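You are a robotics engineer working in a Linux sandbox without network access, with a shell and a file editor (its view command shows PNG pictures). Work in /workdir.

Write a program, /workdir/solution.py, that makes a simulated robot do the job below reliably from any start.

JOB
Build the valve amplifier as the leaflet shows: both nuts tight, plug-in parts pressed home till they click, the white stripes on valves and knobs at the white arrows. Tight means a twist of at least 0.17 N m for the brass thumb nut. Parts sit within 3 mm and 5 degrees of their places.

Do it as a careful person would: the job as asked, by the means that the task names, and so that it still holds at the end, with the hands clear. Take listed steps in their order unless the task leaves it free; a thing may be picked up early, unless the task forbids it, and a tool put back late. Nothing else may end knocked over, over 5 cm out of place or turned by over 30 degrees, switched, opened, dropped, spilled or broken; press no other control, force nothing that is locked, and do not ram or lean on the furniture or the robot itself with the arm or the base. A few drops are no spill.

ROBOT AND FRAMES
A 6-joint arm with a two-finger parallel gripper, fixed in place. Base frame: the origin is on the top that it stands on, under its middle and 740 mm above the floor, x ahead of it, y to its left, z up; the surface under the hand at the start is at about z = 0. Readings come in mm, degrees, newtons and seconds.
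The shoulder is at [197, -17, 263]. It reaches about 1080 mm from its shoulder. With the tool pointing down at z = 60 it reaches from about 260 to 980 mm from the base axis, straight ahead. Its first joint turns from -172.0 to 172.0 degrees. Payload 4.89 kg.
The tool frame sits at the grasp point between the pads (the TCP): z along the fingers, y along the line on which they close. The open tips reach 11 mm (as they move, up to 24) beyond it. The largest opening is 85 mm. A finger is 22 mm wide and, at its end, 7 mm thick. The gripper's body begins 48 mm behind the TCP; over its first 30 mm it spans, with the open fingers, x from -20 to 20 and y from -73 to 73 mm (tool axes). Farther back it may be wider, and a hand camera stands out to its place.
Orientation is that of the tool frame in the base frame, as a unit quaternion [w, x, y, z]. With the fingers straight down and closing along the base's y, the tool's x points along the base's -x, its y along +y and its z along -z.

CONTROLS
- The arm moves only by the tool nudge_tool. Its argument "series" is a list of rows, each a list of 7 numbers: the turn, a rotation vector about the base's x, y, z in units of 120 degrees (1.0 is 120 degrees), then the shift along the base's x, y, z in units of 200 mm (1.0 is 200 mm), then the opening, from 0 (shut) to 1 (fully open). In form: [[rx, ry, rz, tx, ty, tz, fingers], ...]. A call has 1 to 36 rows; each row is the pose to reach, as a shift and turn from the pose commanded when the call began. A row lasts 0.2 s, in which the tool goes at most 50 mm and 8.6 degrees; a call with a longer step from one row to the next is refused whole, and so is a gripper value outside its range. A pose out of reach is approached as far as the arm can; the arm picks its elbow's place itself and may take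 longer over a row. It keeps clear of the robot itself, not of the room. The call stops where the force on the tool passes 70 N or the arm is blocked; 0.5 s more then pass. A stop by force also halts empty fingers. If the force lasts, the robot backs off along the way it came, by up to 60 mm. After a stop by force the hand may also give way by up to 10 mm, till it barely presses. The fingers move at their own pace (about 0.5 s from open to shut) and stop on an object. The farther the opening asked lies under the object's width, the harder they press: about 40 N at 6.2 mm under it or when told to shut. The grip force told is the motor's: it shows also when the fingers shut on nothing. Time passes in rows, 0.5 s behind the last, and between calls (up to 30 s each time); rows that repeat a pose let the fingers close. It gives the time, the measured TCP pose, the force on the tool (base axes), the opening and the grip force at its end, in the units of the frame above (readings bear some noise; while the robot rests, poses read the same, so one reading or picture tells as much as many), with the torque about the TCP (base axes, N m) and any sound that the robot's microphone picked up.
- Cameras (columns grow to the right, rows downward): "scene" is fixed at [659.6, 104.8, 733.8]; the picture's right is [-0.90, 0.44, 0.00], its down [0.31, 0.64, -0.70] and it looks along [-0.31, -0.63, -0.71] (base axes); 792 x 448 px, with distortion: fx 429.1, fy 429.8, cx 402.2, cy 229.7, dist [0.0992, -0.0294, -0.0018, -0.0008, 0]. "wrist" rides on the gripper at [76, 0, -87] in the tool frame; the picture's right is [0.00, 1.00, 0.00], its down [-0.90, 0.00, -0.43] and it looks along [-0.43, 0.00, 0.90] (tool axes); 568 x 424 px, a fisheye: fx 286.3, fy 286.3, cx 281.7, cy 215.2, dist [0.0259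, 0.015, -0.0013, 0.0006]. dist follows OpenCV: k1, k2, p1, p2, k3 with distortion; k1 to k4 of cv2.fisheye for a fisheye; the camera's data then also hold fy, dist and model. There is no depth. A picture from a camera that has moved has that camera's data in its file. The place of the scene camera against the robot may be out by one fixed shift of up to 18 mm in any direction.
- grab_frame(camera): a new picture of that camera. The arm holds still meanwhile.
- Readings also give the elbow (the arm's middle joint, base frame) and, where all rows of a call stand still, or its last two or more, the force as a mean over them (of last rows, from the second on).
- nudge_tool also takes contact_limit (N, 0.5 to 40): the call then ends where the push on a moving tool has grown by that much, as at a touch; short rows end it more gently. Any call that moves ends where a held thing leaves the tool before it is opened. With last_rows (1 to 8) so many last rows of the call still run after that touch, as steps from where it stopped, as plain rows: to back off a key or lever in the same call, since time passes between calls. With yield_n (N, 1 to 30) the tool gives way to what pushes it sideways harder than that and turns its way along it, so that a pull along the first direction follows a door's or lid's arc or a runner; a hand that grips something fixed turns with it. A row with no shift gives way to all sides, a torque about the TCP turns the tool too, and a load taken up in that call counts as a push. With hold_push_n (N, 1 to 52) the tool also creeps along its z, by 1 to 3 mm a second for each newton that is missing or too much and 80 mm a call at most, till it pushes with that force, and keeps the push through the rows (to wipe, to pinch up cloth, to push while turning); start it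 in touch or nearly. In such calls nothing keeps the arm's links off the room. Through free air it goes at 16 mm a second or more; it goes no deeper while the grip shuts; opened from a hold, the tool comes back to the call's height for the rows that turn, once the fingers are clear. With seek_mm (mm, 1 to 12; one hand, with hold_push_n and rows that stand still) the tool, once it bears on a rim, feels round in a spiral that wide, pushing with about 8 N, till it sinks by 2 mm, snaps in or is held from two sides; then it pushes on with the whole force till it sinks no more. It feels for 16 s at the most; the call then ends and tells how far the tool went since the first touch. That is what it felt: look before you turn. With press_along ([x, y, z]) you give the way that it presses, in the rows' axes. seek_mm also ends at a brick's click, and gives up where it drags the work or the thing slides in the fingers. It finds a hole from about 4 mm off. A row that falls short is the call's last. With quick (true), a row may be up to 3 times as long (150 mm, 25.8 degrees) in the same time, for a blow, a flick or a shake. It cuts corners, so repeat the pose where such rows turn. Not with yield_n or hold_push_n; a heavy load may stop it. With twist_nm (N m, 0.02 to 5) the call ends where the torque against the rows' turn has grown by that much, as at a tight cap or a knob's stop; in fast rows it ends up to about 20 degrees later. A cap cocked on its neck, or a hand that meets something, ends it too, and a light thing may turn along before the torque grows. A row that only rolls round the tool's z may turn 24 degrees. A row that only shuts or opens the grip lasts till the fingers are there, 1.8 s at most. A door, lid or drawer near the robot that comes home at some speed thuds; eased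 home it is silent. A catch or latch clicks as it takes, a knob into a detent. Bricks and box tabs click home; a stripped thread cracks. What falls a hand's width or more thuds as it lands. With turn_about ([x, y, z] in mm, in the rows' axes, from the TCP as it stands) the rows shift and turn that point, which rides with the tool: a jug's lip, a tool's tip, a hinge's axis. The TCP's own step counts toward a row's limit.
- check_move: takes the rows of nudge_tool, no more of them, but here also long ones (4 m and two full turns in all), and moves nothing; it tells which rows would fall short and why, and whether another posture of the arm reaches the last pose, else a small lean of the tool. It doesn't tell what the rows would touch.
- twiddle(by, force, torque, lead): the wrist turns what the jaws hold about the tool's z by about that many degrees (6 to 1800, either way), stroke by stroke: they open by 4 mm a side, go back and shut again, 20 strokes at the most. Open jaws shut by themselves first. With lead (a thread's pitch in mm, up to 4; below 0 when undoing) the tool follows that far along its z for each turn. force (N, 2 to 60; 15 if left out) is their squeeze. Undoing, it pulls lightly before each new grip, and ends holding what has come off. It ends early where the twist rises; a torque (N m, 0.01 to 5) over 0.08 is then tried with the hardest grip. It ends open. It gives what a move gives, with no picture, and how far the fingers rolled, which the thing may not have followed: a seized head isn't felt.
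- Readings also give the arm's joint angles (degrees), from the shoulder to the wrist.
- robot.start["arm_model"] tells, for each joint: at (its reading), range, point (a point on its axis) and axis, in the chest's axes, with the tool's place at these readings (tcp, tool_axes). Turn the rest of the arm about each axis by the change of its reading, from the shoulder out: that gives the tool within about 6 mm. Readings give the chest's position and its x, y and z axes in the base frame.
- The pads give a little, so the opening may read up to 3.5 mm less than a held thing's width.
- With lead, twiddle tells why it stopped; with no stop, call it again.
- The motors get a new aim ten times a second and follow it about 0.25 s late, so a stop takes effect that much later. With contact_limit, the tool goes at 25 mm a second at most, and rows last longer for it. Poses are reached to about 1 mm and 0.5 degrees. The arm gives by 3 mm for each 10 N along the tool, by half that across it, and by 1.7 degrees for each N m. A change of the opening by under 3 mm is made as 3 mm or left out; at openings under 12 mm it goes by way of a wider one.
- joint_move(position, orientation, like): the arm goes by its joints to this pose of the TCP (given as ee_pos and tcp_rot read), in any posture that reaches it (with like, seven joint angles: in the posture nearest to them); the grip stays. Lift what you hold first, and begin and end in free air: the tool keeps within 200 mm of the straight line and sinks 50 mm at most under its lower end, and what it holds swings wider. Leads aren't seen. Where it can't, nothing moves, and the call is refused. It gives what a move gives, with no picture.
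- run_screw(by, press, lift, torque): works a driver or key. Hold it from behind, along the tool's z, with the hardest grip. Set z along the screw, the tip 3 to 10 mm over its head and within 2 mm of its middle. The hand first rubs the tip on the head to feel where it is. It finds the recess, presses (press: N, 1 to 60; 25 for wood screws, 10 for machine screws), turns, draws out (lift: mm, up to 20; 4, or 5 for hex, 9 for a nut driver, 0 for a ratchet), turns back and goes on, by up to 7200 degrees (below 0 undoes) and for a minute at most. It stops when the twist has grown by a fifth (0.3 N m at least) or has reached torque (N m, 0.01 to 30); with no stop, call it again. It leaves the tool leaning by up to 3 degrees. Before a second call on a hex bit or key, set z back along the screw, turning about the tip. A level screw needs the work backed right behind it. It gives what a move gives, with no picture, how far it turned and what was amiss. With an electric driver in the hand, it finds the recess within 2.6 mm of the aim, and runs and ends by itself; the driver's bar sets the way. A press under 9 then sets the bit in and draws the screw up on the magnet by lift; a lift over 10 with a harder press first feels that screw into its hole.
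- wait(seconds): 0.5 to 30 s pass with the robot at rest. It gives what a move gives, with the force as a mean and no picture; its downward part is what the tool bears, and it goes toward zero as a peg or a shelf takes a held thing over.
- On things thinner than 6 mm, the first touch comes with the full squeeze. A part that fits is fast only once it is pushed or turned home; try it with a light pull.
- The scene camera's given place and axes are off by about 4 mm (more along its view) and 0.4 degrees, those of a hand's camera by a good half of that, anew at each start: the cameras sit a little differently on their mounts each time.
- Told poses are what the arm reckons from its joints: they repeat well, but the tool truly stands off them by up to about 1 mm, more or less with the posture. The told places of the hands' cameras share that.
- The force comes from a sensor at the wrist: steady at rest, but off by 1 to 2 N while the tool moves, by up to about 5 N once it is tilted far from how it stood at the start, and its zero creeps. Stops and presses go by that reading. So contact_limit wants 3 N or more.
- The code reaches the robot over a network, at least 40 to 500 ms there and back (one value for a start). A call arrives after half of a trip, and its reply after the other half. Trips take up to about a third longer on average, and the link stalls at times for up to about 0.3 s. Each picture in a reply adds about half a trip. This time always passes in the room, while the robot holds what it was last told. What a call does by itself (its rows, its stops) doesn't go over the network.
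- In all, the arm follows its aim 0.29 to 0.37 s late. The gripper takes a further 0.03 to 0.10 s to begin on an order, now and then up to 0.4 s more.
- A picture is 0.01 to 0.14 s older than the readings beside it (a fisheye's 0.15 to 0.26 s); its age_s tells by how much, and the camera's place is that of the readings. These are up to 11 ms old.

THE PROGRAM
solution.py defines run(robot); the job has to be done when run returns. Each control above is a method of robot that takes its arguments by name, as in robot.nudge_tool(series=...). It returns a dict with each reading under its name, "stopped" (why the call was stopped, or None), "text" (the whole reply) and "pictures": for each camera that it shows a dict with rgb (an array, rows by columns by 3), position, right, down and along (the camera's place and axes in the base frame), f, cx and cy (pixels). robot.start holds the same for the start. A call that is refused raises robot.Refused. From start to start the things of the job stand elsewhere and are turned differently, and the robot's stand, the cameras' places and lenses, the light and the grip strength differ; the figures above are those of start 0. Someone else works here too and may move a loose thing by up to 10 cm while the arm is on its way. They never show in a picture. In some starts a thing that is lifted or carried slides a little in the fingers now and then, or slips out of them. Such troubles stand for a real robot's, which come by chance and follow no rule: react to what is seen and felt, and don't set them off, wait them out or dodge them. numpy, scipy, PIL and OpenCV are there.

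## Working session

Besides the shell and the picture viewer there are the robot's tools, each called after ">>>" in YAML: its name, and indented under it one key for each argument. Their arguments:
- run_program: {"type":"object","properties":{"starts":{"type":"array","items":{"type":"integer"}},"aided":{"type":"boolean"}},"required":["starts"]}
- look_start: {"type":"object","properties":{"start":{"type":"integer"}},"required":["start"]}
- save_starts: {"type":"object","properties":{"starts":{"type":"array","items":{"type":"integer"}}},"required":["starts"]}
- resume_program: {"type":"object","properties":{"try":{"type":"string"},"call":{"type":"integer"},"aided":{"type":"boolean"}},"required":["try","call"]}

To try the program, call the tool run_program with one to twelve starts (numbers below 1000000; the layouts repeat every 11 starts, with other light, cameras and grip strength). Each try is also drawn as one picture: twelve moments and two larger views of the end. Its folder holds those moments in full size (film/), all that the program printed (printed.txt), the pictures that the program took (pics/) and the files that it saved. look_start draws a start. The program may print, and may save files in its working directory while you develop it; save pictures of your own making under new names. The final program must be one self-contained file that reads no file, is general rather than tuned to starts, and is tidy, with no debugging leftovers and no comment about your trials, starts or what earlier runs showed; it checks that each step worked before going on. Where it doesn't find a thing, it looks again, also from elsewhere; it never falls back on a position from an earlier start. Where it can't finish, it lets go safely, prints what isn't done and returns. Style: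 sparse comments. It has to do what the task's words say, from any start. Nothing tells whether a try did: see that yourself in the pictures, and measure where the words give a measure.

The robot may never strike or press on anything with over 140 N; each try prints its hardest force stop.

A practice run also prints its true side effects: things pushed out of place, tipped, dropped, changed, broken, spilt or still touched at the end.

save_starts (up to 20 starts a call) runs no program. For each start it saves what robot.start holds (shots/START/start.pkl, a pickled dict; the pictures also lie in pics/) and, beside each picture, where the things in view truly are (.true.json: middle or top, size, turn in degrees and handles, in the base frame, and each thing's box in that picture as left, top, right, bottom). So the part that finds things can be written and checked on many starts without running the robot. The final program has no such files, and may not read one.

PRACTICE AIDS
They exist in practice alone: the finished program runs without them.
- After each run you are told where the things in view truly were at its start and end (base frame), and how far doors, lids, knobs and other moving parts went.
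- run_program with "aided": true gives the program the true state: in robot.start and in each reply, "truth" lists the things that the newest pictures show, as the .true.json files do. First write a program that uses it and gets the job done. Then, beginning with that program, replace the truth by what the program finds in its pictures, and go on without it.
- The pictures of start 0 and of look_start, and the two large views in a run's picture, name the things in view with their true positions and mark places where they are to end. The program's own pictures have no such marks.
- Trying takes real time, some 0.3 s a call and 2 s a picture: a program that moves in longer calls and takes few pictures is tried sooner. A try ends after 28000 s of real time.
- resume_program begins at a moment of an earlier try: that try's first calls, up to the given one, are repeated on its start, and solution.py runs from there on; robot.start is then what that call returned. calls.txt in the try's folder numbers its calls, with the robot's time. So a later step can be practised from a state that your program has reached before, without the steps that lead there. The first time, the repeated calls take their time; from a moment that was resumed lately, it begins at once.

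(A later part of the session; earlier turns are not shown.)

```bash
cd /workdir && cat src/a_geo.py src/b_kin.py src/c_arm.py src/d_view.py
```

```text
"""Builds the valve amplifier in the order of its leaflet."""
from contextlib import suppress

import cv2
import numpy as np
from scipy import ndimage
from scipy.optimize import least_squares
from scipy.spatial.transform import Rotation

X, Y, Z = np.eye(3)


# ---------------------------------------------------------------- geometry

def norm(v):
    return np.linalg.norm(v, axis=-1)


def unit(v):
    v = np.asarray(v, float)
    return v / (norm(v)[..., None] + 1e-12)


def dot(a, b):
    return (a * b).sum(-1)


def wrap(degrees):
    return (degrees + 180) % 360 - 180


def heading(degrees):
    a = np.radians(degrees)
    return np.stack([np.cos(a), np.sin(a), 0 * a], -1)


def bearing(v):
    return np.degrees(np.arctan2(v[..., 1], v[..., 0]))


def between(a, b):
    return np.degrees(np.arccos(np.clip(dot(a, b), -1, 1)))


def turn(axis, degrees):
    vector = np.radians(degrees)[..., None] * axis
    return Rotation.from_rotvec(vector.reshape(-1, 3)).as_matrix().reshape(vector.shape[:-1] + (3, 3))


def swing(a, b):
    """The smallest rotation that takes direction a to b."""
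    axis = np.cross(a, b)
    return turn(unit(axis) if norm(axis) > 1e-9 else X, between(a, b))


def rotvec(R):
    return Rotation.from_matrix(R).as_rotvec(degrees=True)


def apply(R, v):
    return (R @ np.asarray(v, float)[..., None])[..., 0]


def downward(yaw, pitch=0.0):
    """Tool axes with the camera on the side `yaw`; pitch tips the fingers toward that side."""
    return turn(Z, yaw) @ np.diag([1.0, -1.0, -1.0]) @ turn(Y, pitch)


def grid(*axes):
    return [a.ravel() for a in np.meshgrid(*[np.asarray(a, float) for a in axes], indexing='ij')]


class Frame:
    """One or many rigid poses."""

    def __init__(self, p, R=np.eye(3)):
        self.p, self.R = np.asarray(p, float), np.asarray(R, float)

    def __matmul__(self, other):
        return Frame(self.p + apply(self.R, other.p), self.R @ other.R)

    def __getitem__(self, i):
        return Frame(self.p[i], self.R[i])

    def inverse(self):
        back = np.swapaxes(self.R, -1, -2)
        return Frame(-apply(back, self.p), back)

    def shifted(self, by):
        p = self.p + by
        return Frame(p, np.broadcast_to(self.R, p.shape[:-1] + (3, 3)))

    def world(self, points):
        return np.asarray(points, float) @ np.swapaxes(self.R, -1, -2) + (self.p if self.p.ndim == 1 else self.p[..., None, :])

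    def local(self, points):
        return (points - self.p) @ self.R

    @property
    def axis(self):
        return self.R[..., 2]


class Box:
    def __init__(self, frame, low, high):
        self.frame, self.middle, self.half = frame, np.add(low, high) / 2, np.subtract(high, low) / 2

    def distance(self, points):
        d = np.abs(self.frame.local(points) - self.middle) - self.half
        return norm(np.maximum(d, 0)) + np.minimum(d.max(-1), 0)

    def hit_by(self, origin, rays):
        start, way = self.frame.local(origin) - self.middle, rays @ self.frame.R + 1e-9
        a, b = (-self.half - start) / way, (self.half - start) / way
        enter, leave = np.minimum(a, b).max(-1), np.maximum(a, b).min(-1)
        return np.where((enter < leave) & (enter > 0), enter, np.inf)


class Drum:
    def __init__(self, frame, radius, low, high):
        self.frame, self.radius, self.middle, self.half = frame, radius, (low + high) / 2, (high - low) / 2

    def distance(self, points):
        q = self.frame.local(points)
        a, b = np.hypot(q[..., 0], q[..., 1]) - self.radius, np.abs(q[..., 2] - self.middle) - self.half
        return np.hypot(np.maximum(a, 0), np.maximum(b, 0)) + np.minimum(np.maximum(a, b), 0)


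class Walls:
    """Whatever lies outside all of some solids."""

    def __init__(self, *rooms):
        self.rooms = rooms

    def distance(self, points):
        return -np.min([room.distance(points) for room in self.rooms], 0)


# ---------------------------------------------------------------- the arm's shape

SHOULDER = np.array([60.0, 0.0, 262.9])
UPPER_ARM, FOREARM, WRIST, HAND = 425.0, 392.0, 100.0, 242.0
JOINT_RANGE = np.array([[-168, 168], [-10, 110], [9, 162], [-64, 271], [12, 168], [-172, 172]], float)
PEDESTAL = Box(Frame([0, 0, 0]), (-130, -215, 0), (148, 132, 105))
POST = Drum(Frame([-95, -168, 0]), 38, 0, 1200)
COLUMN = Drum(Frame([60, 0, 0]), 80, 0, 350)
CAMERA = Frame([75.7, 0, -88.3], np.array([[0, 1, 0], [-0.902, 0, -0.4317], [-0.4317, 0, 0.902]]).T)


def joints(tool):
    """Joint angles for tool poses, elbow up and wrist down."""
    t, x = tool.R[..., 2], tool.R[..., 0]
    centre = tool.p - HAND * t - SHOULDER
    q1 = np.arctan2(centre[..., 1], centre[..., 0]) - np.arcsin(np.clip(134 / norm(centre[..., :2]), -1, 1))
    out = heading(np.degrees(q1))
    lean = np.arctan2(-dot(t, out), -t[..., 2])
    link = np.cos(lean)[..., None] * out - np.sin(lean)[..., None] * Z
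    a, b = dot(centre - WRIST * link, out), (centre - WRIST * link)[..., 2]
    q3 = np.arccos(np.clip((a * a + b * b - UPPER_ARM ** 2 - FOREARM ** 2) / (2 * UPPER_ARM * FOREARM), -1, 1))
    q2 = np.arctan2(a, b) - np.arctan2(FOREARM * np.sin(q3), UPPER_ARM + FOREARM * np.cos(q3))
    q5 = np.arccos(np.clip(dot(t, np.cross(Z, out)), -1, 1))
    q6 = np.arctan2(dot(x, np.cross(link, t)), -dot(x, link))
    return np.degrees(np.stack([q1, q2, q3, q2 + q3 - lean, q5, q6], -1))


def skeleton(q):
    """Tool poses for joint angles, with the elbow, the three wrist points and the sideways direction."""
    _, q2, q3, q4, q5, q6 = np.moveaxis(np.radians(q)[..., None], -2, 0)
    out = heading(q[..., 0])
    side, lean = np.cross(Z, out), q2 + q3 - q4
    elbow = SHOULDER + UPPER_ARM * (np.sin(q2) * out + np.cos(q2) * Z)
    first = elbow + FOREARM * (np.sin(q2 + q3) * out + np.cos(q2 + q3) * Z) + 7 * side
    link = np.cos(lean) * out - np.sin(lean) * Z
    second = first + 127 * side
    third = second + WRIST * link
    t = np.sin(q5) * (-np.cos(lean) * Z - np.sin(lean) * out) + np.cos(q5) * side
    x = -np.cos(q6) * link + np.sin(q6) * np.cross(link, t)
    return Frame(third + HAND * t, np.stack([x, np.cross(t, x), t], -1)), elbow, first, second, third, side


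def tip_reach(opening):
    return np.interp(opening, [0, 12, 25, 40, 55, 70, 85], [23.8, 24.3, 23.9, 22.6, 19.8, 16.2, 10.8])


def hand_balls(opening):
    """The hand as balls (x, y, z, radius) in the tool frame."""
    tip, y = tip_reach(opening), opening / 2
    half = [(x, y + 3.5, tip - z, 3.5) for x in (-7.5, 0, 7.5) for z in (3.5, 10, 17, 24, 31)]
    half += [(x, y + 0.5, tip - 0.5, 0.5) for x in (-10.5, 10.5)] + [(x, y + 6.5, tip - 0.5, 0.5) for x in (-10.5, 10.5)]
    half += [(x, y + 10.5, tip - z, 3.5) for x in (-4, 4) for z in (17, 24, 31)]
    half += [(x, y + out, tip - z, 7) for x in (-6, 6) for out, z in ((8, 42), (17, 49), (25.5, 51))]
    knuckle = np.array([55 + opening / 12, -64 - opening * 0.27])
    half += [(x, *(knuckle * k + np.array([y + 25.5, tip - 51]) * (1 - k)), 8) for x in (-4, 4) for k in (0.25, 0.5, 0.75, 1)]
    half += [(x, (y + 8) * (1 - k) + 13 * k, (tip - 45) * (1 - k) - 78 * k, 7) for x in (-12, 12) for k in (0.1, 0.4)]
    half += [(x, out, -63, 15) for x in (-8, 8) for out in (6, 22)] + [(0, 42, -80, 13), (82, 10, -101, 19), (55, 8, -112, 16)]
    body = [(0, 0, -z, 41) for z in (110, 135, 165, 200)]
    return np.array(half + [(x, -y, z, r) for x, y, z, r in half] + body)


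def clearance(tool, opening, obstacles, load=None):
    """For each pose: the room left by the obstacles, the room left by the robot itself, and the hand's lowest point."""
    q = joints(tool)
    reached, elbow, first, second, third, side = skeleton(q)
    balls = hand_balls(opening) if load is None else np.vstack([hand_balls(opening), load])
    hand, size = tool.world(balls[:, :3]), balls[:, 3]
    wrist = np.stack([first, (first + second) / 2, second, (second + third) / 2, third], 1)
    links = np.stack([elbow + 138 * side] + [elbow + (first - elbow) * k for k in np.arange(0, 0.9, 0.14)], 1)
    arm, girth = np.concatenate([wrist, links], 1), np.array([70, 70, 70, 56, 56, 64, 64] + [54] * 6)

    def gap(things, centres, radii):
        return (np.min([thing.distance(centres) for thing in things], 0) - radii).min(-1)

    bulky = np.concatenate([hand[:, size > 15], wrist[:, 2:]], 1) - (SHOULDER + 138 * side)[:, None]
    way = unit(elbow - SHOULDER)[:, None]
    off = norm(bulky - np.clip(dot(bulky, way), 0, UPPER_ARM)[..., None] * way) - np.r_[size[size > 15], girth[2:5]]
    room = gap([PEDESTAL, *obstacles], np.concatenate([hand, arm], 1), np.r_[size, girth])
    ease = np.min([gap([POST, COLUMN], hand, size), gap([POST], arm, girth), gap([COLUMN], wrist, girth[:5]), off.min(-1) - 70], 0)
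    inside = ((q > JOINT_RANGE[:, 0]) & (q < JOINT_RANGE[:, 1])).all(-1) & (norm(reached.p - tool.p) < 1)
    return np.array([room, np.where(inside, ease, -99.0), (hand[..., 2] - size).min(-1)])


# ---------------------------------------------------------------- moving

class Setback(Exception):
    """A step didn't work; it may be tried again."""


class Arm:
    def __init__(self, robot):
        self.robot, self.asked, self.load, self.heard, self.failed = robot, 85.0, None, '', []
        self.note(robot.start)

    def note(self, reading):
        w, x, y, z = reading['tcp_rot']
        self.pose = Frame(reading['ee_pos'], Rotation.from_quat([x, y, z, w]).as_matrix())
        self.opening, self.force = reading['opening'], np.array(reading['contact_force'], float)
        self.stopped, self.text = reading['stopped'], reading['text']
        self.heard += str(reading.get('heard') or '')

    def order(self, control, **arguments):
        try:
            reading = getattr(self.robot, control)(**arguments)
        except self.robot.Refused as refusal:
            raise Setback(f'a move was refused ({refusal})') from refusal
        self.note(reading)
        return reading

    def send(self, turns, shifts, **options):
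        rows = np.column_stack([np.divide(turns, 120), np.divide(shifts, 200), np.full(len(turns), self.asked / 85)])
        self.order('nudge_tool', series=rows.tolist(), **options)

    def line(self, goal, step=45, rest=1, **options):
        way, twist = goal.p - self.pose.p, rotvec(goal.R @ self.pose.R.T)
        n = int(np.clip(np.ceil(max(norm(way) / step, norm(twist) / 8)), 1, 36 - rest))
        share = np.minimum(np.arange(1, n + 1 + rest) / n, 1)[:, None]
        self.send(twist * share, way * share, **options)

    def arrive(self, goal, within=5):
        if norm(self.pose.p - goal.p) > within:
            self.failed.append(goal)
            raise Setback(f'the arm fell short ({self.stopped or "out of reach"})')

    def settle(self, goal):
        for _ in range(2):
            if norm(goal.p - self.pose.p) > 0.3 or norm(rotvec(goal.R @ self.pose.R.T)) > 0.4:
                self.line(goal)

    def feel(self, goal, force, step=4):
        """Moves toward the goal till it meets that force; gives the distance left."""
        way = unit(goal.p - self.pose.p)
        self.line(goal, step, contact_limit=force)
        return (goal.p - self.pose.p) @ way

    def relax(self):
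        if norm(self.force) > 5:
            self.line(self.pose.shifted(self.force * [0.1, 0.1, 0.3]))

    def grip(self, opening):
        self.asked = float(np.clip(opening, 0, 85))
        self.line(self.pose, rest=2)

    def route(self, goal, obstacles):
        """Poses, one a row, from here to the goal by way of raised poses where the direct way is too tight."""
        ends = [joints(self.pose), joints(goal)]
        opening = self.asked if self.load is None else self.opening

        def room(poses):
            return clearance(poses, opening, obstacles, self.load)

        def raised(q, pose, height):
            out = heading(q[0])
            straight = Frame([*pose.p[:2], max(height, pose.p[2])], pose.R)
            reach = np.clip(dot(pose.p - SHOULDER, out), 430, 760)
            level = Frame((SHOULDER + reach * out + 134 * np.cross(Z, out)) * [1, 1, 0] + height * Z, downward(q[0] + 180 - q[5]))
            return [joints(f) for f in (straight, level) if room(f[None]).min() > 0]

        vias = [[[]] + [[q] for height in (240, 330, 430) for q in raised(end, pose, height)] for end, pose in zip(ends, (self.pose, goal))]
        ways = [np.array([ends[0], *a, *b, ends[1]]) for a in vias[0] for b in vias[1]]
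        ways.sort(key=lambda way: norm(np.diff(skeleton(way)[0].p, axis=0)).sum() + 20 * len(way))
        at_ends = room(skeleton(np.array(ends))[0])
        best = (-np.inf, None)
        for way in ways:
            poses = skeleton(np.concatenate([self.spread(a, b) for a, b in zip(way, way[1:])]))[0]
            wanted = np.minimum(*[at_ends[:, i, None] - 4 + 0.15 * norm(poses.p - end.p) for i, end in enumerate((self.pose, goal))])
            spare = (room(poses) - np.minimum(wanted, [[18], [5], [18]])).min()
            best = max(best, (spare, poses), key=lambda entry: entry[0])
            if spare >= 0:
                break
        if best[0] < -12:
            self.failed.append(goal)
            raise Setback('no free way for the arm')
        return best[1]

    @staticmethod
    def spread(a, b):
        poses = skeleton(np.linspace(a, b, 41))[0]
        cost = np.maximum(norm(np.diff(poses.p, axis=0)) / 42, norm(rotvec(poses.R[1:] @ np.swapaxes(poses.R[:-1], 1, 2))) / 7.8)
        run = np.r_[0, np.cumsum(cost + 1e-6)]
        share = np.interp(np.linspace(0, run[-1], int(np.ceil(run[-1])) + 1)[1:], run, np.linspace(0, 1, 41))
        return a + (b - a) * share[:, None]

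    def travel(self, goal, obstacles):
        poses, done = self.route(goal, obstacles), 0
        while done < len(poses.p):
            left = len(poses.p) - done
            rows = list(range(done, done + (left if left <= 21 else 18)))
            done = rows[-1] + 1
            part = poses[rows + rows[-1:]]
            self.send(rotvec(part.R @ self.pose.R.T), part.p - self.pose.p)
            self.arrive(part[-1], 6)

    def reaches(self, poses, obstacles):
        """Asks whether the arm could travel to the first of these poses and go on through the others."""
        try:
            way = self.route(poses[0], obstacles)
        except Setback:
            return False
        poses = [way[i] for i in range(0, len(way.p), 1 + len(way.p) // 24)] + poses
        turns = [np.zeros(3)]
        for pose in poses:
            short = rotvec(pose.R @ self.pose.R.T)
            turns.append(min((short, short - 360 * unit(short)), key=lambda twist: norm(twist - turns[-1])))
        rows = [[*twist / 120, *(pose.p - self.pose.p) / 200, self.asked / 85] for twist, pose in zip(turns[1:], poses)]
        with suppress(self.robot.Refused):
            return 'would fall short' not in self.robot.check_move(series=rows)['text']
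        return True

    def shunned(self, poses):
        """How often a move to about these poses has failed."""
        return sum(((norm(poses.p - pose.p) < 40) * (0.35 * (poses.axis @ pose.axis > 0.993) + 0.65 * (dot(poses.R, pose.R).sum(-1) > 2.94))
                    for pose in self.failed), np.zeros(len(poses.p)))

    def look(self):
        return View(self.robot.grab_frame(camera='wrist')['pictures']['wrist'], self.pose, self.opening)


# ---------------------------------------------------------------- pictures

class View:
    """A picture with its camera. `mount` is the correction that all pictures of the hand's camera share."""
    mount = np.zeros(6)

    def __init__(self, picture, tool=None, opening=85.0):
        self.rgb, self.tool, self.opening = np.asarray(picture['rgb'])[..., :3], tool, opening
        u, _, v = np.linalg.svd(np.array([picture['right'], picture['down'], picture['along']], float).T)
        self.told = Frame(picture['position'], u @ v)
        self.K = np.array([[picture['f'], 0, picture['cx']], [0, picture['fy'], picture['cy']], [0, 0, 1.0]])
        self.dist, self.fisheye = np.array(picture['dist'], float), picture['model'] == 'fisheye'
        self.image = self.rgb.astype(np.float32)
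        self.smooth = cv2.GaussianBlur(self.image, (0, 0), 0.6)
        self.free = self.unhidden()

    def unhidden(self):
        """1 where neither the hand nor the lens's rim hides the room."""
        free = np.zeros(self.rgb.shape[:2], np.uint8)
        free[3:-3, 3:-3] = 1
        if self.fisheye:
            rows, cols = np.indices(free.shape)
            free[np.hypot(cols - self.K[0, 2], rows - self.K[1, 2]) > 1.09 * self.K[0, 0]] = 0
        if self.tool is not None:
            for *centre, radius in hand_balls(self.opening):
                if centre[2] > -85:
                    centre = self.tool.world(centre)
                    size = self.K[0, 0] * np.arcsin(min(radius / norm(centre - self.eye.p), 1))
                    cv2.circle(free, np.round(self.project(centre)).astype(int).tolist(), int(size * 1.1 + 4), 0, -1)
        return free.astype(np.float32)

    @property
    def eye(self):
        if not self.fisheye:
            return self.told
        return self.told @ Frame(View.mount[:3], Rotation.from_rotvec(View.mount[3:], degrees=True).as_matrix())

    def project(self, points):
        c, k = self.eye.local(points), self.dist
        if self.fisheye:
            r = np.hypot(c[..., 0], c[..., 1]) + 1e-9
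            t = np.arctan2(r, c[..., 2])
            s = t * t
            xy = c[..., :2] * (t * (1 + s * (k[0] + s * (k[1] + s * (k[2] + s * k[3])))) / r)[..., None]
        else:
            a, b = np.clip(np.moveaxis(c[..., :2] / np.maximum(c[..., 2:], 1), -1, 0), -1.3, 1.3)
            s = a * a + b * b
            gain = 1 + s * (k[0] + s * (k[1] + s * k[4]))
            xy = np.stack([a * gain + 2 * k[2] * a * b + k[3] * (s + 2 * a * a),
                           b * gain + 2 * k[3] * a * b + k[2] * (s + 2 * b * b)], -1)
        return xy * self.K[[0, 1], [0, 1]] + self.K[:2, 2]

    def rays(self, pixels):
        undo = cv2.fisheye.undistortPoints if self.fisheye else cv2.undistortPoints
        flat = undo(np.asarray(pixels, float).reshape(-1, 1, 2), self.K, self.dist).reshape(-1, 2)
        return unit(np.c_[flat, np.ones(len(flat))] @ self.eye.R.T).reshape(np.shape(pixels)[:-1] + (3,))


def sample(image, pixels):
    """Bilinear values of an image at pixels; zero outside it."""
    flat = np.asarray(pixels, np.float32).reshape(-1, 2)
    padded = np.zeros((-(-len(flat) // 512) * 512, 2), np.float32)
    padded[:len(flat)] = flat
    values = cv2.remap(image, padded.reshape(-1, 512, 2), None, cv2.INTER_LINEAR)
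    return values.reshape(len(padded), -1)[:len(flat)].reshape(np.shape(pixels)[:-1] + image.shape[2:])


def find_edges(view, points, tangents, reach, signed=False):
    """The plainest step across each edge, if signed only from bright to dark: pixels, normals, and which were found."""
    pixels = view.project(points)
    along = unit(view.project(points + 0.1 * tangents) - pixels)
    normals = along[:, ::-1] * [-1, 1]
    steps = np.arange(-reach - 0.75, reach + 0.76, 0.25)
    profile = np.mean([sample(view.smooth, (pixels + k * along)[:, None] + steps[:, None] * normals[:, None]) for k in (-0.7, 0.7)], 0)
    profile = ndimage.gaussian_filter1d(profile, 1.5, axis=1)
    before, after = profile[:, :-4], profile[:, 4:]
    fall = before.min(-1) - after.min(-1) if signed else norm(before - after)
    k, i = (fall * (1 - 0.5 * (steps[2:-2] / reach) ** 2 * (not signed)))[:, 1:-1].argmax(1) + 1, np.arange(len(points))
    a, b, c = fall[i, k - 1], fall[i, k], fall[i, k + 1]
    nudge = 0.125 * (a - c) / np.minimum(a - 2 * b + c, -1e-6)
    found = (b > (8 if signed else 5)) & (np.abs(nudge) < 0.4) & (sample(view.free, pixels) > 0.99)
    return pixels + (steps[k + 2] + nudge)[:, None] * normals, normals, found


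def aimed(target, yaw, pitch, distance):
    """Tool poses from which the camera sees the target at that distance, above the fingers."""
    R = downward(yaw, pitch)
    return Frame(target - apply(R, CAMERA.p + np.multiply.outer(distance, CAMERA.R @ turn(X, 6.0) @ Z)), R)
```

```bash
cd /workdir && cat src/e_chassis.py src/f_kinds.py src/g_colour.py src/h_bench.py
```

```text
# ---------------------------------------------------------------- the chassis

SOCKETS = np.array([(0, 0, 73), (72, -10, 73), (-72, -10, 73), (40, -62, 67), (-40, -62, 67)], float)


def spot_chassis(views):
    """The rough pose of the chassis, by the pattern of its five white sockets."""
    cell, reach = 2.5, 1000
    ticks = np.arange(-reach, reach, cell)
    plane = np.stack([*np.meshgrid(ticks, ticks), np.full((len(ticks),) * 2, 69.0)], -1)
    r = np.hypot(*np.mgrid[-14:15, -14:15]) * cell
    ring, around = [(k / k.sum()).astype(np.float32) for k in ((r > 9) & (r < 17), (r > 24) & (r < 33))]
    best = (0.0, None)
    for view in views:
        top = sample(view.image.min(-1) + 25, view.project(plane))
        seen = cv2.erode(np.uint8(top > 24), np.ones((25, 25), np.uint8))
        top = np.log(top + 1)
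        white = np.tanh(np.maximum(cv2.filter2D(top, -1, ring) - cv2.filter2D(top, -1, around), 0) / 0.7) * seen
        rows, cols = np.nonzero(white > 0.4)
        if not len(rows):
            continue
        for yaw in np.arange(0, 360, 2.0):
            offsets = (SOCKETS @ turn(Z, yaw).T)[:, :2] / cell
            for lead in offsets[[0, 3]]:
                origins = np.c_[cols, rows] - lead
                scores = sample(white, origins[:, None] + offsets).mean(-1)
                i = scores.argmax()
                if scores[i] > best[0]:
                    best = (scores[i], Frame([*(origins[i] * cell - reach), 0], turn(Z, yaw)))
    return best[1]


# Rims on the chassis: x, y, z, radius, and whether the bright side is the inner one.
RIMS = np.array([(*s, r, sign) for s in SOCKETS[:3] for r, sign in ((18.7, 1), (10.45, -1))]
                + [(*s, r, sign) for s in SOCKETS[3:] for r, sign in ((16.16, 1), (6.85, -1))]
                + [(x, 58, 70, r, sign) for x in (-43, 43) for r, sign in ((15.9, 1), (13, -1))])
PLAIN_RIMS = 0.5


def fit_chassis(chassis, views, reaches, calibrate=False, covers=()):
    """Fits the chassis to its rims, and with them the camera's mount. Also gives the share of rims that then fit."""
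    ring = heading(np.arange(0, 360, 10.0))
    points = (RIMS[:, None, :3] + RIMS[:, None, 3:4] * ring).reshape(-1, 3)
    outward = (RIMS[:, None, 4:] * ring).reshape(-1, 3)
    state = np.r_[chassis.p[:2], bearing(chassis.R[:, 0]), View.mount if calibrate else []]

    def posed(state):
        if calibrate:
            View.mount = state[3:]
        return Frame([*state[:2], 0], turn(Z, state[2]))

    def misfit(state):
        frame = posed(state)
        return np.concatenate([dot(view.project(frame.world(p)) - pixels, normals) for view, p, pixels, normals in edges]
                              + [state[3:6] * 0.1, state[6:]])

    for reach in reaches:
        frame, edges, total = posed(state), [], 0
        for view in views:
            world = frame.world(points)
            pixels, normals, found = find_edges(view, world, np.cross(Z, outward @ frame.R.T), reach, signed=True)
            in_sight = sample(view.free, view.project(world)) > 0.99
            for cover in covers:
                line = world + unit(view.eye.p - world) * np.arange(0, 140, 7.0)[:, None, None]
                in_sight &= cover.distance(line).min(0) > 1
            found &= in_sight
            total += in_sight.sum()
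            edges.append((view, points[found], pixels[found], normals[found]))
        if total < 60:
            return chassis, None
        fit = least_squares(misfit, state, loss='cauchy', f_scale=0.12 * reach + 0.1, max_nfev=12)
        state = fit.x
    return posed(state), (np.abs(fit.fun[:len(fit.fun) - len(state) + 3]) < 0.8).sum() / total


def find_chassis(views, guess, calibrate=False, fitted=()):
    """The chassis in views of the whole table, or None. `fitted` are the parts on it as it stood at the guess."""
    views = sorted(views, key=lambda view: between(unit(guess.p - view.eye.p), view.eye.axis))
    for group in (views[:4], views[4:8], views[8:]):
        chassis = spot_chassis(group)
        if chassis:
            covers = [solid for part in fitted for solid in part.moved(chassis @ guess.inverse()).solids()]
            chassis, _ = fit_chassis(chassis, views, (5, 3), covers=covers)
            chassis, share = fit_chassis(chassis, views, (3, 2, 1.5), calibrate, covers)
            log('find chassis', chassis.p, share)  #dbg
            if (share or 0) > PLAIN_RIMS - 0.1:
                return chassis
            if calibrate:
                View.mount = np.zeros(6)
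    return None


def fittings(chassis):
    drums = [(x, y, z, radius) for x, y, z, radius, sign in RIMS if sign > 0] + [(0, 64, 74, 9)]
    drums += [(side * x, y, z, radius) for side in (-1, 1) for x, y, z, radius in ((105, 50, 103, 3), (105, 50, 80, 8), (115, -60, 74, 3))]
    return [Drum(chassis @ Frame([x, y, 0]), radius, 0, z) for x, y, z, radius in drums]


# ---------------------------------------------------------------- the parts

class Kind:
    """A round part, measured from its foot up.

    drums: (radius, low, high, colour), the last one perhaps domed. rims, stripe: circles (radius, height) that show as
    edges, and that the white stripe crosses. seats: places of the foot on the chassis. mouth: how far above its seat it
    first meets the chassis. tips: height of the fingertips on it. nest: height of the foot in the foam.
    """

    def __init__(self, name, drums, rims, seats, mouth, tips, face=(), domed=False, stripe=(), nest=None, clicks=False):
        self.name, self.drums, self.face, self.domed, self.stripe, self.nest = name, drums, face, domed, stripe, nest
        self.rims, self.seats, self.mouth, self.tips, self.clicks = np.array(rims, float), np.array(seats, float), mouth, tips, clicks
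        self.radius = max(drum[0] for drum in drums)
        self.length = drums[-1][2] + domed * drums[-1][0]
        self.width = 2 * max(r for r, _, high, _ in drums if high > tips)
        rims = [(r, z) for r, low, high, _ in drums for z in (low, high)] + [(0, self.length)]
        self.corners = np.array([(side * r, z) for r, z in rims for side in (-1, 1)])
        self.balance = np.average([(low + high) / 2 for _, low, high, _ in drums], weights=[r * r * (high - low) for r, low, high, _ in drums])
        self.tipping = np.degrees(np.arctan2(drums[0][0], self.balance))
        self.skin = self.shown = None

    def within(self, points, margin):
        r, z = np.hypot(points[..., 0], points[..., 1]), points[..., 2]
        inside = np.any([(r < radius - margin) & (z > low + margin) & (z < high - margin) for radius, low, high, _ in self.drums], 0)
        radius, _, high, _ = self.drums[-1]
        return inside | self.domed & (np.hypot(r, z - high) < radius - margin)

    def hidden(self, points, eye):
        return self.within(points + unit(eye - points) * np.arange(1.0, 80, 1.5)[:, None, None], 0.25).any(0)

    def prepare(self):
        """For views from every 6 degrees off the axis: points spread over what shows, their colours, and which edges show."""
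        self.skin, self.shown = [], []
        steps = np.linspace(-1, 1, 61)
        for angle in np.radians(np.arange(0.5, 181, 6)):
            sight, across = np.array([np.sin(angle), 0, np.cos(angle)]), np.array([np.cos(angle), 0, -np.sin(angle)])
            a, b = grid(steps * (self.radius * abs(sight[2]) + self.length / 2 * abs(sight[0])), steps[::2] * self.radius)
            depth = np.arange(1, -1, -0.01)[:, None, None] * np.hypot(self.length / 2, self.radius)
            path = self.length / 2 * Z + a[:, None] * across + b[:, None] * Y + depth * sight
            inside = self.within(path, 0)
            points = path[inside.argmax(0), np.arange(len(a))][inside.any(0)]
            colours = np.full(len(points), self.drums[-1][3])
            for _, low, high, colour in self.drums:
                colours[(points[:, 2] >= low) & (points[:, 2] <= high)] = colour
            for radius, colour in self.face:
                on_face = (points[:, 2] > self.length - 0.8) | (points[:, 2] < 0.8) & (colour != STEEL)
                colours[on_face & (norm(points[:, :2]) < radius)] = colour
            keep = np.nonzero(colours != OPEN)[0]
            keep = keep[(np.arange(96) * 0.618034 % 1 * len(keep)).astype(int)]
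            self.skin.append((points[keep], colours[keep]))
            eye = self.length / 2 * Z + 220 * sight
            points, _, real = self.outline(eye[None])
            self.shown.append(real[0] & ~self.hidden(points[0], eye))
        self.skin, self.shown = [np.array(column) for column in zip(*self.skin)], np.array(self.shown)

    def outline(self, eyes, count=24):
        """Edge points and their tangents in the part's frame, for eyes in its x-z plane."""
        ring = heading((np.arange(count) + 0.5) * 360 / count)
        points = [np.broadcast_to(r * ring + z * Z, (len(eyes), count, 3)) for r, z in self.rims]
        tangents = [np.broadcast_to(np.cross(Z, ring), (len(eyes), count, 3))] * len(points)
        for radius, low, high, colour in self.drums:
            if high - low > 10 and colour != OPEN:
                heights = np.arange(low + 2, high - 1, 96 / count)[:, None] * Z
                angle = np.degrees(np.arccos(np.minimum(radius / np.maximum(eyes[:, :1], 1e-3), 1)))
                points += [radius * heading(side * angle) + heights for side in (1, -1)]
                tangents += [np.broadcast_to(Z, points[-1].shape)] * 2
        real = [np.broadcast_to(eyes[:, :1] > 2 * self.radius if t.ndim and t[0, 0, 2] else True, t.shape[:2]) for t in tangents]
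        if self.domed:
            radius, _, high, _ = self.drums[-1]
            sight = unit(eyes - high * Z)[:, None]
            spokes = ring[:, :1] * np.cross(Y, sight) + ring[:, 1:2] * Y
            points.append(high * Z + radius * (spokes + sight * radius / norm(eyes - high * Z)[:, None, None]))
            tangents.append(np.cross(sight, spokes))
            real.append(spokes[..., 2] > -0.2)
        return [np.concatenate(column, 1) for column in (points, tangents, real)]


OPEN, TABLE, SHADE, FOAM, BLACK, GLASS, STEEL, ORANGE, BAND, BRASS, RED, BLUE, GREEN, RUST, WHITE = range(-1, 14)

TRANSFORMER = Kind('ring transformer', [(28, 0, 7.5, ORANGE), (28, 7.5, 20.4, BAND), (28, 20.4, 28, ORANGE)],
                   [(28, 28), (28, 20.4), (28, 7.5), (28, 0)], [(105, 50, 58), (-105, 50, 58)], 45, 6, face=[(9, OPEN)])
PLATE = Kind('clamp plate', [(22.2, 0, 1.6, STEEL), (10.6, 1.6, 11, STEEL)], [(22.2, 1.5), (11, 11), (3.1, 11), (3.1, 0)],
             [(105, 50, 86), (-105, 50, 86)], 17, 3.4, face=[(3, BLACK)])
NUT = Kind('thumb nut', [(6.8, 0, 3.8, BRASS), (12.5, 3.8, 14, BRASS)], [(12.6, 14), (12.3, 3.8), (2.9, 14), (2.9, 0)],
           [(105, 50, 97), (-105, 50, 97)], 6, 4, face=[(3, OPEN)])
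FUSE = Kind('fuse carrier', [(3.5, 0, 14.5, STEEL), (7.9, 14.5, 27.8, GREEN)], [(7.9, 27.8), (7.7, 14.5), (3.5, 0)],
            [(0, 64, 59.5)], 14.5, 16.5, nest=4, clicks=True)
CAPACITOR = Kind('capacitor', [(12.4, 0, 45, BLUE)], [(12.4, 45.2), (10.3, 45.2), (12.1, 0.3)], [(43, 58, 58), (-43, 58, 58)], 12, 21,
                 face=[(10.3, STEEL)], clicks=True)
RECTIFIER = Kind('rectifier', [(9, 0, 14, OPEN), (16, 14, 32, RUST), (14.4, 32, 90, GLASS)], [(15.9, 14.3), (16, 32)],
                 [(0, 0, 59)], 14, 62, domed=True, stripe=[(16.6, 18), (16.6, 22), (16.6, 26)], nest=6, clicks=True)
POWER = Kind('power valve', [(9, 0, 14, OPEN), (16, 14, 32, BLACK), (14.3, 32, 78, GLASS)], [(15.9, 14.3), (16, 32)],
             [(72, -10, 59), (-72, -10, 59)], 14, 54, domed=True, stripe=RECTIFIER.stripe, nest=6, clicks=True)
DRIVER = Kind('driver valve', [(5, 0, 7, OPEN), (10.4, 7, 46.6, GLASS)], [(10.4, 7.5)], [(40, -62, 60), (-40, -62, 60)], 7, 27,
              domed=True, nest=13, clicks=True)
RING = Kind('damper ring', [(15.5, 0, 12, RED)], [(15.5, 12), (11.1, 12), (15.4, 0.2), (11.1, 0)],
            [(40, -62, 67), (-40, -62, 67)], 50, 2, face=[(11, OPEN)])
KNOB = Kind('knob', [(13.9, 0, 18, BLACK)], [(13.9, 17.8), (13.9, 0), (3.2, 0)], [(115, -60, 61), (-115, -60, 61)], 13, 4.5,
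            stripe=[(7, 18), (9.5, 18), (12, 18)], clicks=True)
TWO_WAY = (TRANSFORMER, RING)
STEPS = [TRANSFORMER, PLATE, NUT, FUSE, CAPACITOR, RECTIFIER, POWER, DRIVER, RING, KNOB]


def facing(kind, feet, axes, eye):
    """Frames of parts with their x toward the eye, the eye in them, and the index of that view."""
    height = dot(eye - feet, axes)
    side = eye - feet - height[:, None] * axes + 1e-3
    u = unit(side)
    index = np.round(np.degrees(np.arctan2(norm(side), height - kind.length / 2)) / 6).astype(int)
    return Frame(feet, np.stack([u, np.cross(axes, u), axes], -1)), np.c_[norm(side), 0 * height, height], index


# ---------------------------------------------------------------- colours

# Against the table, in logarithms: brightness and its spread; red and blue over green, with their spread along and
# across that hue; local contrast and its spread.
PAINTS = {
    TABLE: (-0.06, 0.10, 0.001, -0.005, 0.020, 0.012, -3.8, 0.7),
    SHADE: (-0.35, 0.20, 0.001, -0.008, 0.025, 0.014, -3.3, 0.8),
    FOAM: (-0.75, 0.17, -0.068, 0.150, 0.025, 0.014, -3.5, 0.6),
    BLACK: (-1.35, 0.42, -0.030, 0.085, 0.060, 0.025, -1.7, 0.9),
    GLASS: (-0.68, 0.25, -0.040, 0.055, 0.040, 0.018, -2.1, 0.5),
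    STEEL: (-0.45, 0.32, -0.045, 0.045, 0.060, 0.025, -2.4, 0.8),
    ORANGE: (-0.90, 0.28, 0.490, -0.490, 0.170, 0.050, -2.6, 1.2),
    BAND: (-0.70, 0.25, 0.170, -0.440, 0.170, 0.090, -2.2, 0.9),
    BRASS: (-0.72, 0.35, 0.170, -0.700, 0.270, 0.050, -2.0, 0.9),
    RED: (-0.75, 0.30, 0.580, 0.000, 0.210, 0.040, -1.6, 0.9),
    BLUE: (-0.85, 0.30, -0.120, 0.320, 0.150, 0.040, -2.1, 0.9),
    GREEN: (-0.75, 0.28, -0.450, -0.240, 0.180, 0.040, -1.9, 0.9),
    RUST: (-0.90, 0.35, 0.380, -0.170, 0.190, 0.070, -1.9, 0.9),
    WHITE: (0.00, 0.22, -0.030, 0.090, 0.060, 0.025, -2.2, 1.2),
}


def tones(view):
    logs = np.log(cv2.GaussianBlur(view.image, (0, 0), 0.8) + 10)
    level = logs.mean(-1)
    contrast = np.sqrt(np.maximum(cv2.GaussianBlur(level ** 2, (0, 0), 1.5) - cv2.GaussianBlur(level, (0, 0), 1.5) ** 2, 0))
    return np.dstack([level, logs[..., 0] - logs[..., 1], logs[..., 2] - logs[..., 1], np.log(contrast + 0.01)])


def likeness(tone, paint):
    """Log-likelihood that these tones show that paint."""
    level, level_spread, red, blue, along, across, contrast, contrast_spread = PAINTS[paint]
    u, v = unit([red, blue]).tolist()
    a, b = tone[..., 1] - red, tone[..., 2] - blue
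    far = (((tone[..., 0] - level) / level_spread) ** 2 + ((a * u + b * v) / along) ** 2 + ((b * u - a * v) / across) ** 2
           + ((tone[..., 3] - contrast) / contrast_spread) ** 2)
    return -4.5 * np.log1p(far / 5) - float(np.log(level_spread * along * across * contrast_spread))


# ---------------------------------------------------------------- what stays on the table

TABLE_SIZE, FOAM_SIZE = np.array([650.0, 450.0]), np.array([95.0, 58.5, 20.0])
NESTS = np.array([(x, y, 20) for x in (-70, 0, 70) for y in (-34, 34)], float)
CELL, TALLEST = 4.0, 106.0


def chassis_box(chassis):
    return Box(chassis, (-157, -98, 0), (158, 93, 62))


def mean_over(views, images, points, blocks=()):
    """The mean of what the views show at these points, and how many of them see each."""
    total = seen = 0
    for view, image in zip(views, images):
        pixels = view.project(points)
        clear = sample(view.free, pixels)
        for block in blocks:
            clear = clear * (block.hit_by(view.eye.p, unit(points - view.eye.p)) > norm(points - view.eye.p))
        total, seen = total + sample(image, pixels) * clear, seen + clear
    return total / np.maximum(seen, 0.5), seen


def table_tone(chassis, views):
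    x, y = grid(np.arange(-400, 401, 15), np.arange(-400, 401, 15))
    points = chassis.world(np.c_[x, y, 0 * x][(np.abs(x) > 200) | (np.abs(y) > 140)])
    found = np.concatenate([sample(tones(view), view.project(points))[sample(view.free, view.project(points)) > 0.99] for view in views])
    return np.float32([*np.median(found[found[:, 0] > np.median(found[:, 0])], 0)[:3], 0])


def find_leaflet(chassis, views):
    """The leaflet leans 30 degrees back; it is found by the print on it, matched between pairs of views."""
    sift = cv2.SIFT_create(1500)
    marks = []
    for view in views:
        grey = cv2.resize(cv2.cvtColor(view.rgb, cv2.COLOR_RGB2GRAY), None, fx=1.5, fy=1.5)
        keys, notes = sift.detectAndCompute(grey, cv2.resize(np.uint8(view.free), grey.shape[::-1]))
        if len(keys) > 10:
            marks.append((view.eye.p, view.rays((np.array([key.pt for key in keys]) + 0.5) / 1.5 - 0.5), notes))
    points = [np.zeros((0, 3))]
    for i, (a, rays_a, notes_a) in enumerate(marks):
        for b, rays_b, notes_b in marks[:i]:
            pairs = [(m.queryIdx, m.trainIdx) for m, n in cv2.BFMatcher().knnMatch(notes_a, notes_b, 2) if m.distance < 0.8 * n.distance]
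            if pairs:
                u, v = rays_a[np.array(pairs)[:, 0]], rays_b[np.array(pairs)[:, 1]]
                n = np.cross(u, v)
                ahead = dot(np.cross(b - a, v), n) / (dot(n, n) + 1e-9)
                good = (np.abs(unit(n) @ (b - a)) < 2.5) & (norm(n) > 0.12) & (ahead > 50) & (ahead < 800)
                points.append((a + u * ahead[:, None])[good])
    points = np.concatenate(points)
    points = points[(points[:, 2] > 12) & (points[:, 2] < 280) & (chassis_box(chassis).distance(points) > 45) & (PEDESTAL.distance(points) > 30)]
    best = (11, None)
    for yaw in np.arange(0, 360, 1.0):
        depth = points @ heading(yaw) + points[:, 2] * np.tan(np.radians(30))
        near = np.abs(depth[:, None] - depth[::max(1, len(depth) // 200)]) < 3
        if len(depth) and near.sum(0).max() > best[0]:
            on = near[:, near.sum(0).argmax()]
            best = (on.sum(), Frame(heading(yaw) * np.median(depth[on]), turn(Z, yaw) @ turn(Y, -30.0)), points[on])
    if best[1] is None:
        return None
    _, sheet, points = best
    across = np.sort(sheet.local(points)[:, 1])
    first = across[np.argmax(np.searchsorted(across, across + 415) - np.arange(len(across)))]
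    last = across[across <= first + 415][-1]
    return Box(sheet, (-30, min(first, last - 415) - 6, 0), (2, max(last, first + 415) + 6, 304))


def find_oblong(evidence, corner, half, weigh):
    """The score and pose of an oblong on a map; `weigh` rates the map's cells by how far inside the oblong they lie."""
    reach = int(np.hypot(*half) / CELL) + 8
    spot, best = np.stack(np.meshgrid(*[np.arange(-reach, reach + 1) * CELL] * 2), -1), (-np.inf, None)
    for yaw in np.arange(0, 180, 1.0):
        depth = (half - np.abs(spot @ turn(Z, yaw)[:2, :2])).min(-1)
        match = cv2.filter2D(np.float32(evidence), -1, np.float32(weigh(depth)), borderType=cv2.BORDER_CONSTANT)
        if match.max() > best[0]:
            row, col = np.unravel_index(match.argmax(), match.shape)
            a, b = match[row, col - 1:col + 2], match[row - 1:row + 2, col]
            nudge = [(m[0] - m[-1]) / (2 * (m[0] + m[-1] - 2 * m.max()) - 1e-6) if len(m) == 3 else 0 for m in (a, b)]
            best = (match.max(), Frame(corner + CELL * np.r_[col + nudge[0], row + nudge[1], 0], turn(Z, yaw)))
    return best


class Bench:
    """What is known of the table and the things on it."""

    def __init__(self, chassis, views):
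        self.chassis, self.parts, self.fitted, self.ghosts, self.foam = chassis, [], [], [], None
        self.tone, self.leaflet = table_tone(chassis, views), find_leaflet(chassis, views)
        corner, ticks = chassis.p - [920, 920, 0], np.arange(0, 1840, CELL)
        self.cells = corner + np.stack([*np.meshgrid(ticks, ticks), np.zeros((len(ticks),) * 2)], -1)
        paints = [np.argmax([likeness(tone, paint) for paint in PAINTS] + [np.full(tone.shape[:2], 3.0)], 0)
                  for tone in (tones(view) - self.tone for view in views)]
        share, seen = mean_over(views, [np.float32(paint <= SHADE) for paint in paints], self.cells, self.blocks())
        _, self.table = find_oblong((share - 0.5) * (seen > 0.5), corner, TABLE_SIZE,
                                    lambda depth: np.interp(depth, [-30, -8, 8, 30], [0, -1, 1, 0.03]))
        self.margin = self.inland(self.cells)
        share, seen = mean_over(views, [np.float32(paint == FOAM) for paint in paints], self.cells + 20 * Z, self.blocks())
        score, foam = find_oblong(np.where(seen > 0.5, share * (self.margin > 0) * (seen > 1.5) - 0.35, 0.05), corner, FOAM_SIZE[:2] - 3,
                                  lambda depth: np.clip(depth / CELL + 0.5, 0, 1))
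        self.foam = foam if score > FOAM_SIZE[0] * FOAM_SIZE[1] / CELL ** 2 else None

    @staticmethod
    def in_reach(points):
        return norm(points[..., :2] - SHOULDER[:2]) < 1150

    def inland(self, points):
        """How far these points lie from the table's edge."""
        return (TABLE_SIZE - np.abs(self.table.local(points)[..., :2])).min(-1)

    def walls(self):
        """A wall stands behind the table and the leaflet, and one may stand near either end."""
        front = np.sign(self.leaflet.frame.R[:, 0] @ self.table.R[:, 1]) if self.leaflet else 0
        low, high = (-TABLE_SIZE[1] + 20 - 500 * (front < 0), TABLE_SIZE[1] - 20 + 500 * (front > 0))
        along = self.table.local(SHOULDER)[0]
        return Walls(Box(self.table, (min(-TABLE_SIZE[0] - 20, along - 280), low, -3000), (max(TABLE_SIZE[0] + 20, along + 280), high, 3000)))

    def loose(self, kind):
        return [part for part in self.parts if part.kind is kind]

    def lacks(self, kind):
        return sum(part.kind is kind for part in self.parts + self.fitted) < len(kind.seats)

    def foam_box(self):
        return Box(self.foam, FOAM_SIZE * [-1, -1, 0], FOAM_SIZE)

    def blocks(self):
        return [chassis_box(self.chassis), PEDESTAL] + [self.leaflet] * bool(self.leaflet) + ([self.foam_box()] if self.foam else [])

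    def obstacles(self, without=None):
        solids = [solid for part in self.parts + self.fitted if part is not without for solid in part.solids()]
        return [self.walls(), *self.blocks(), *fittings(self.chassis), *solids]

    def skyline(self, point):
        """The height at which the hand and its load may travel over this point."""
        tops = [part.middle[2] + part.kind.length / 2 for part in self.parts + self.fitted if norm((part.middle - point)[:2]) < 150]
        return max([TALLEST] + tops) + 22

    def move_chassis(self, chassis):
        self.fitted = [part.moved(chassis @ self.chassis.inverse()) for part in self.fitted]
        self.chassis = chassis

    def covers(self):
        return [solid for part in self.fitted for solid in part.solids()]
```

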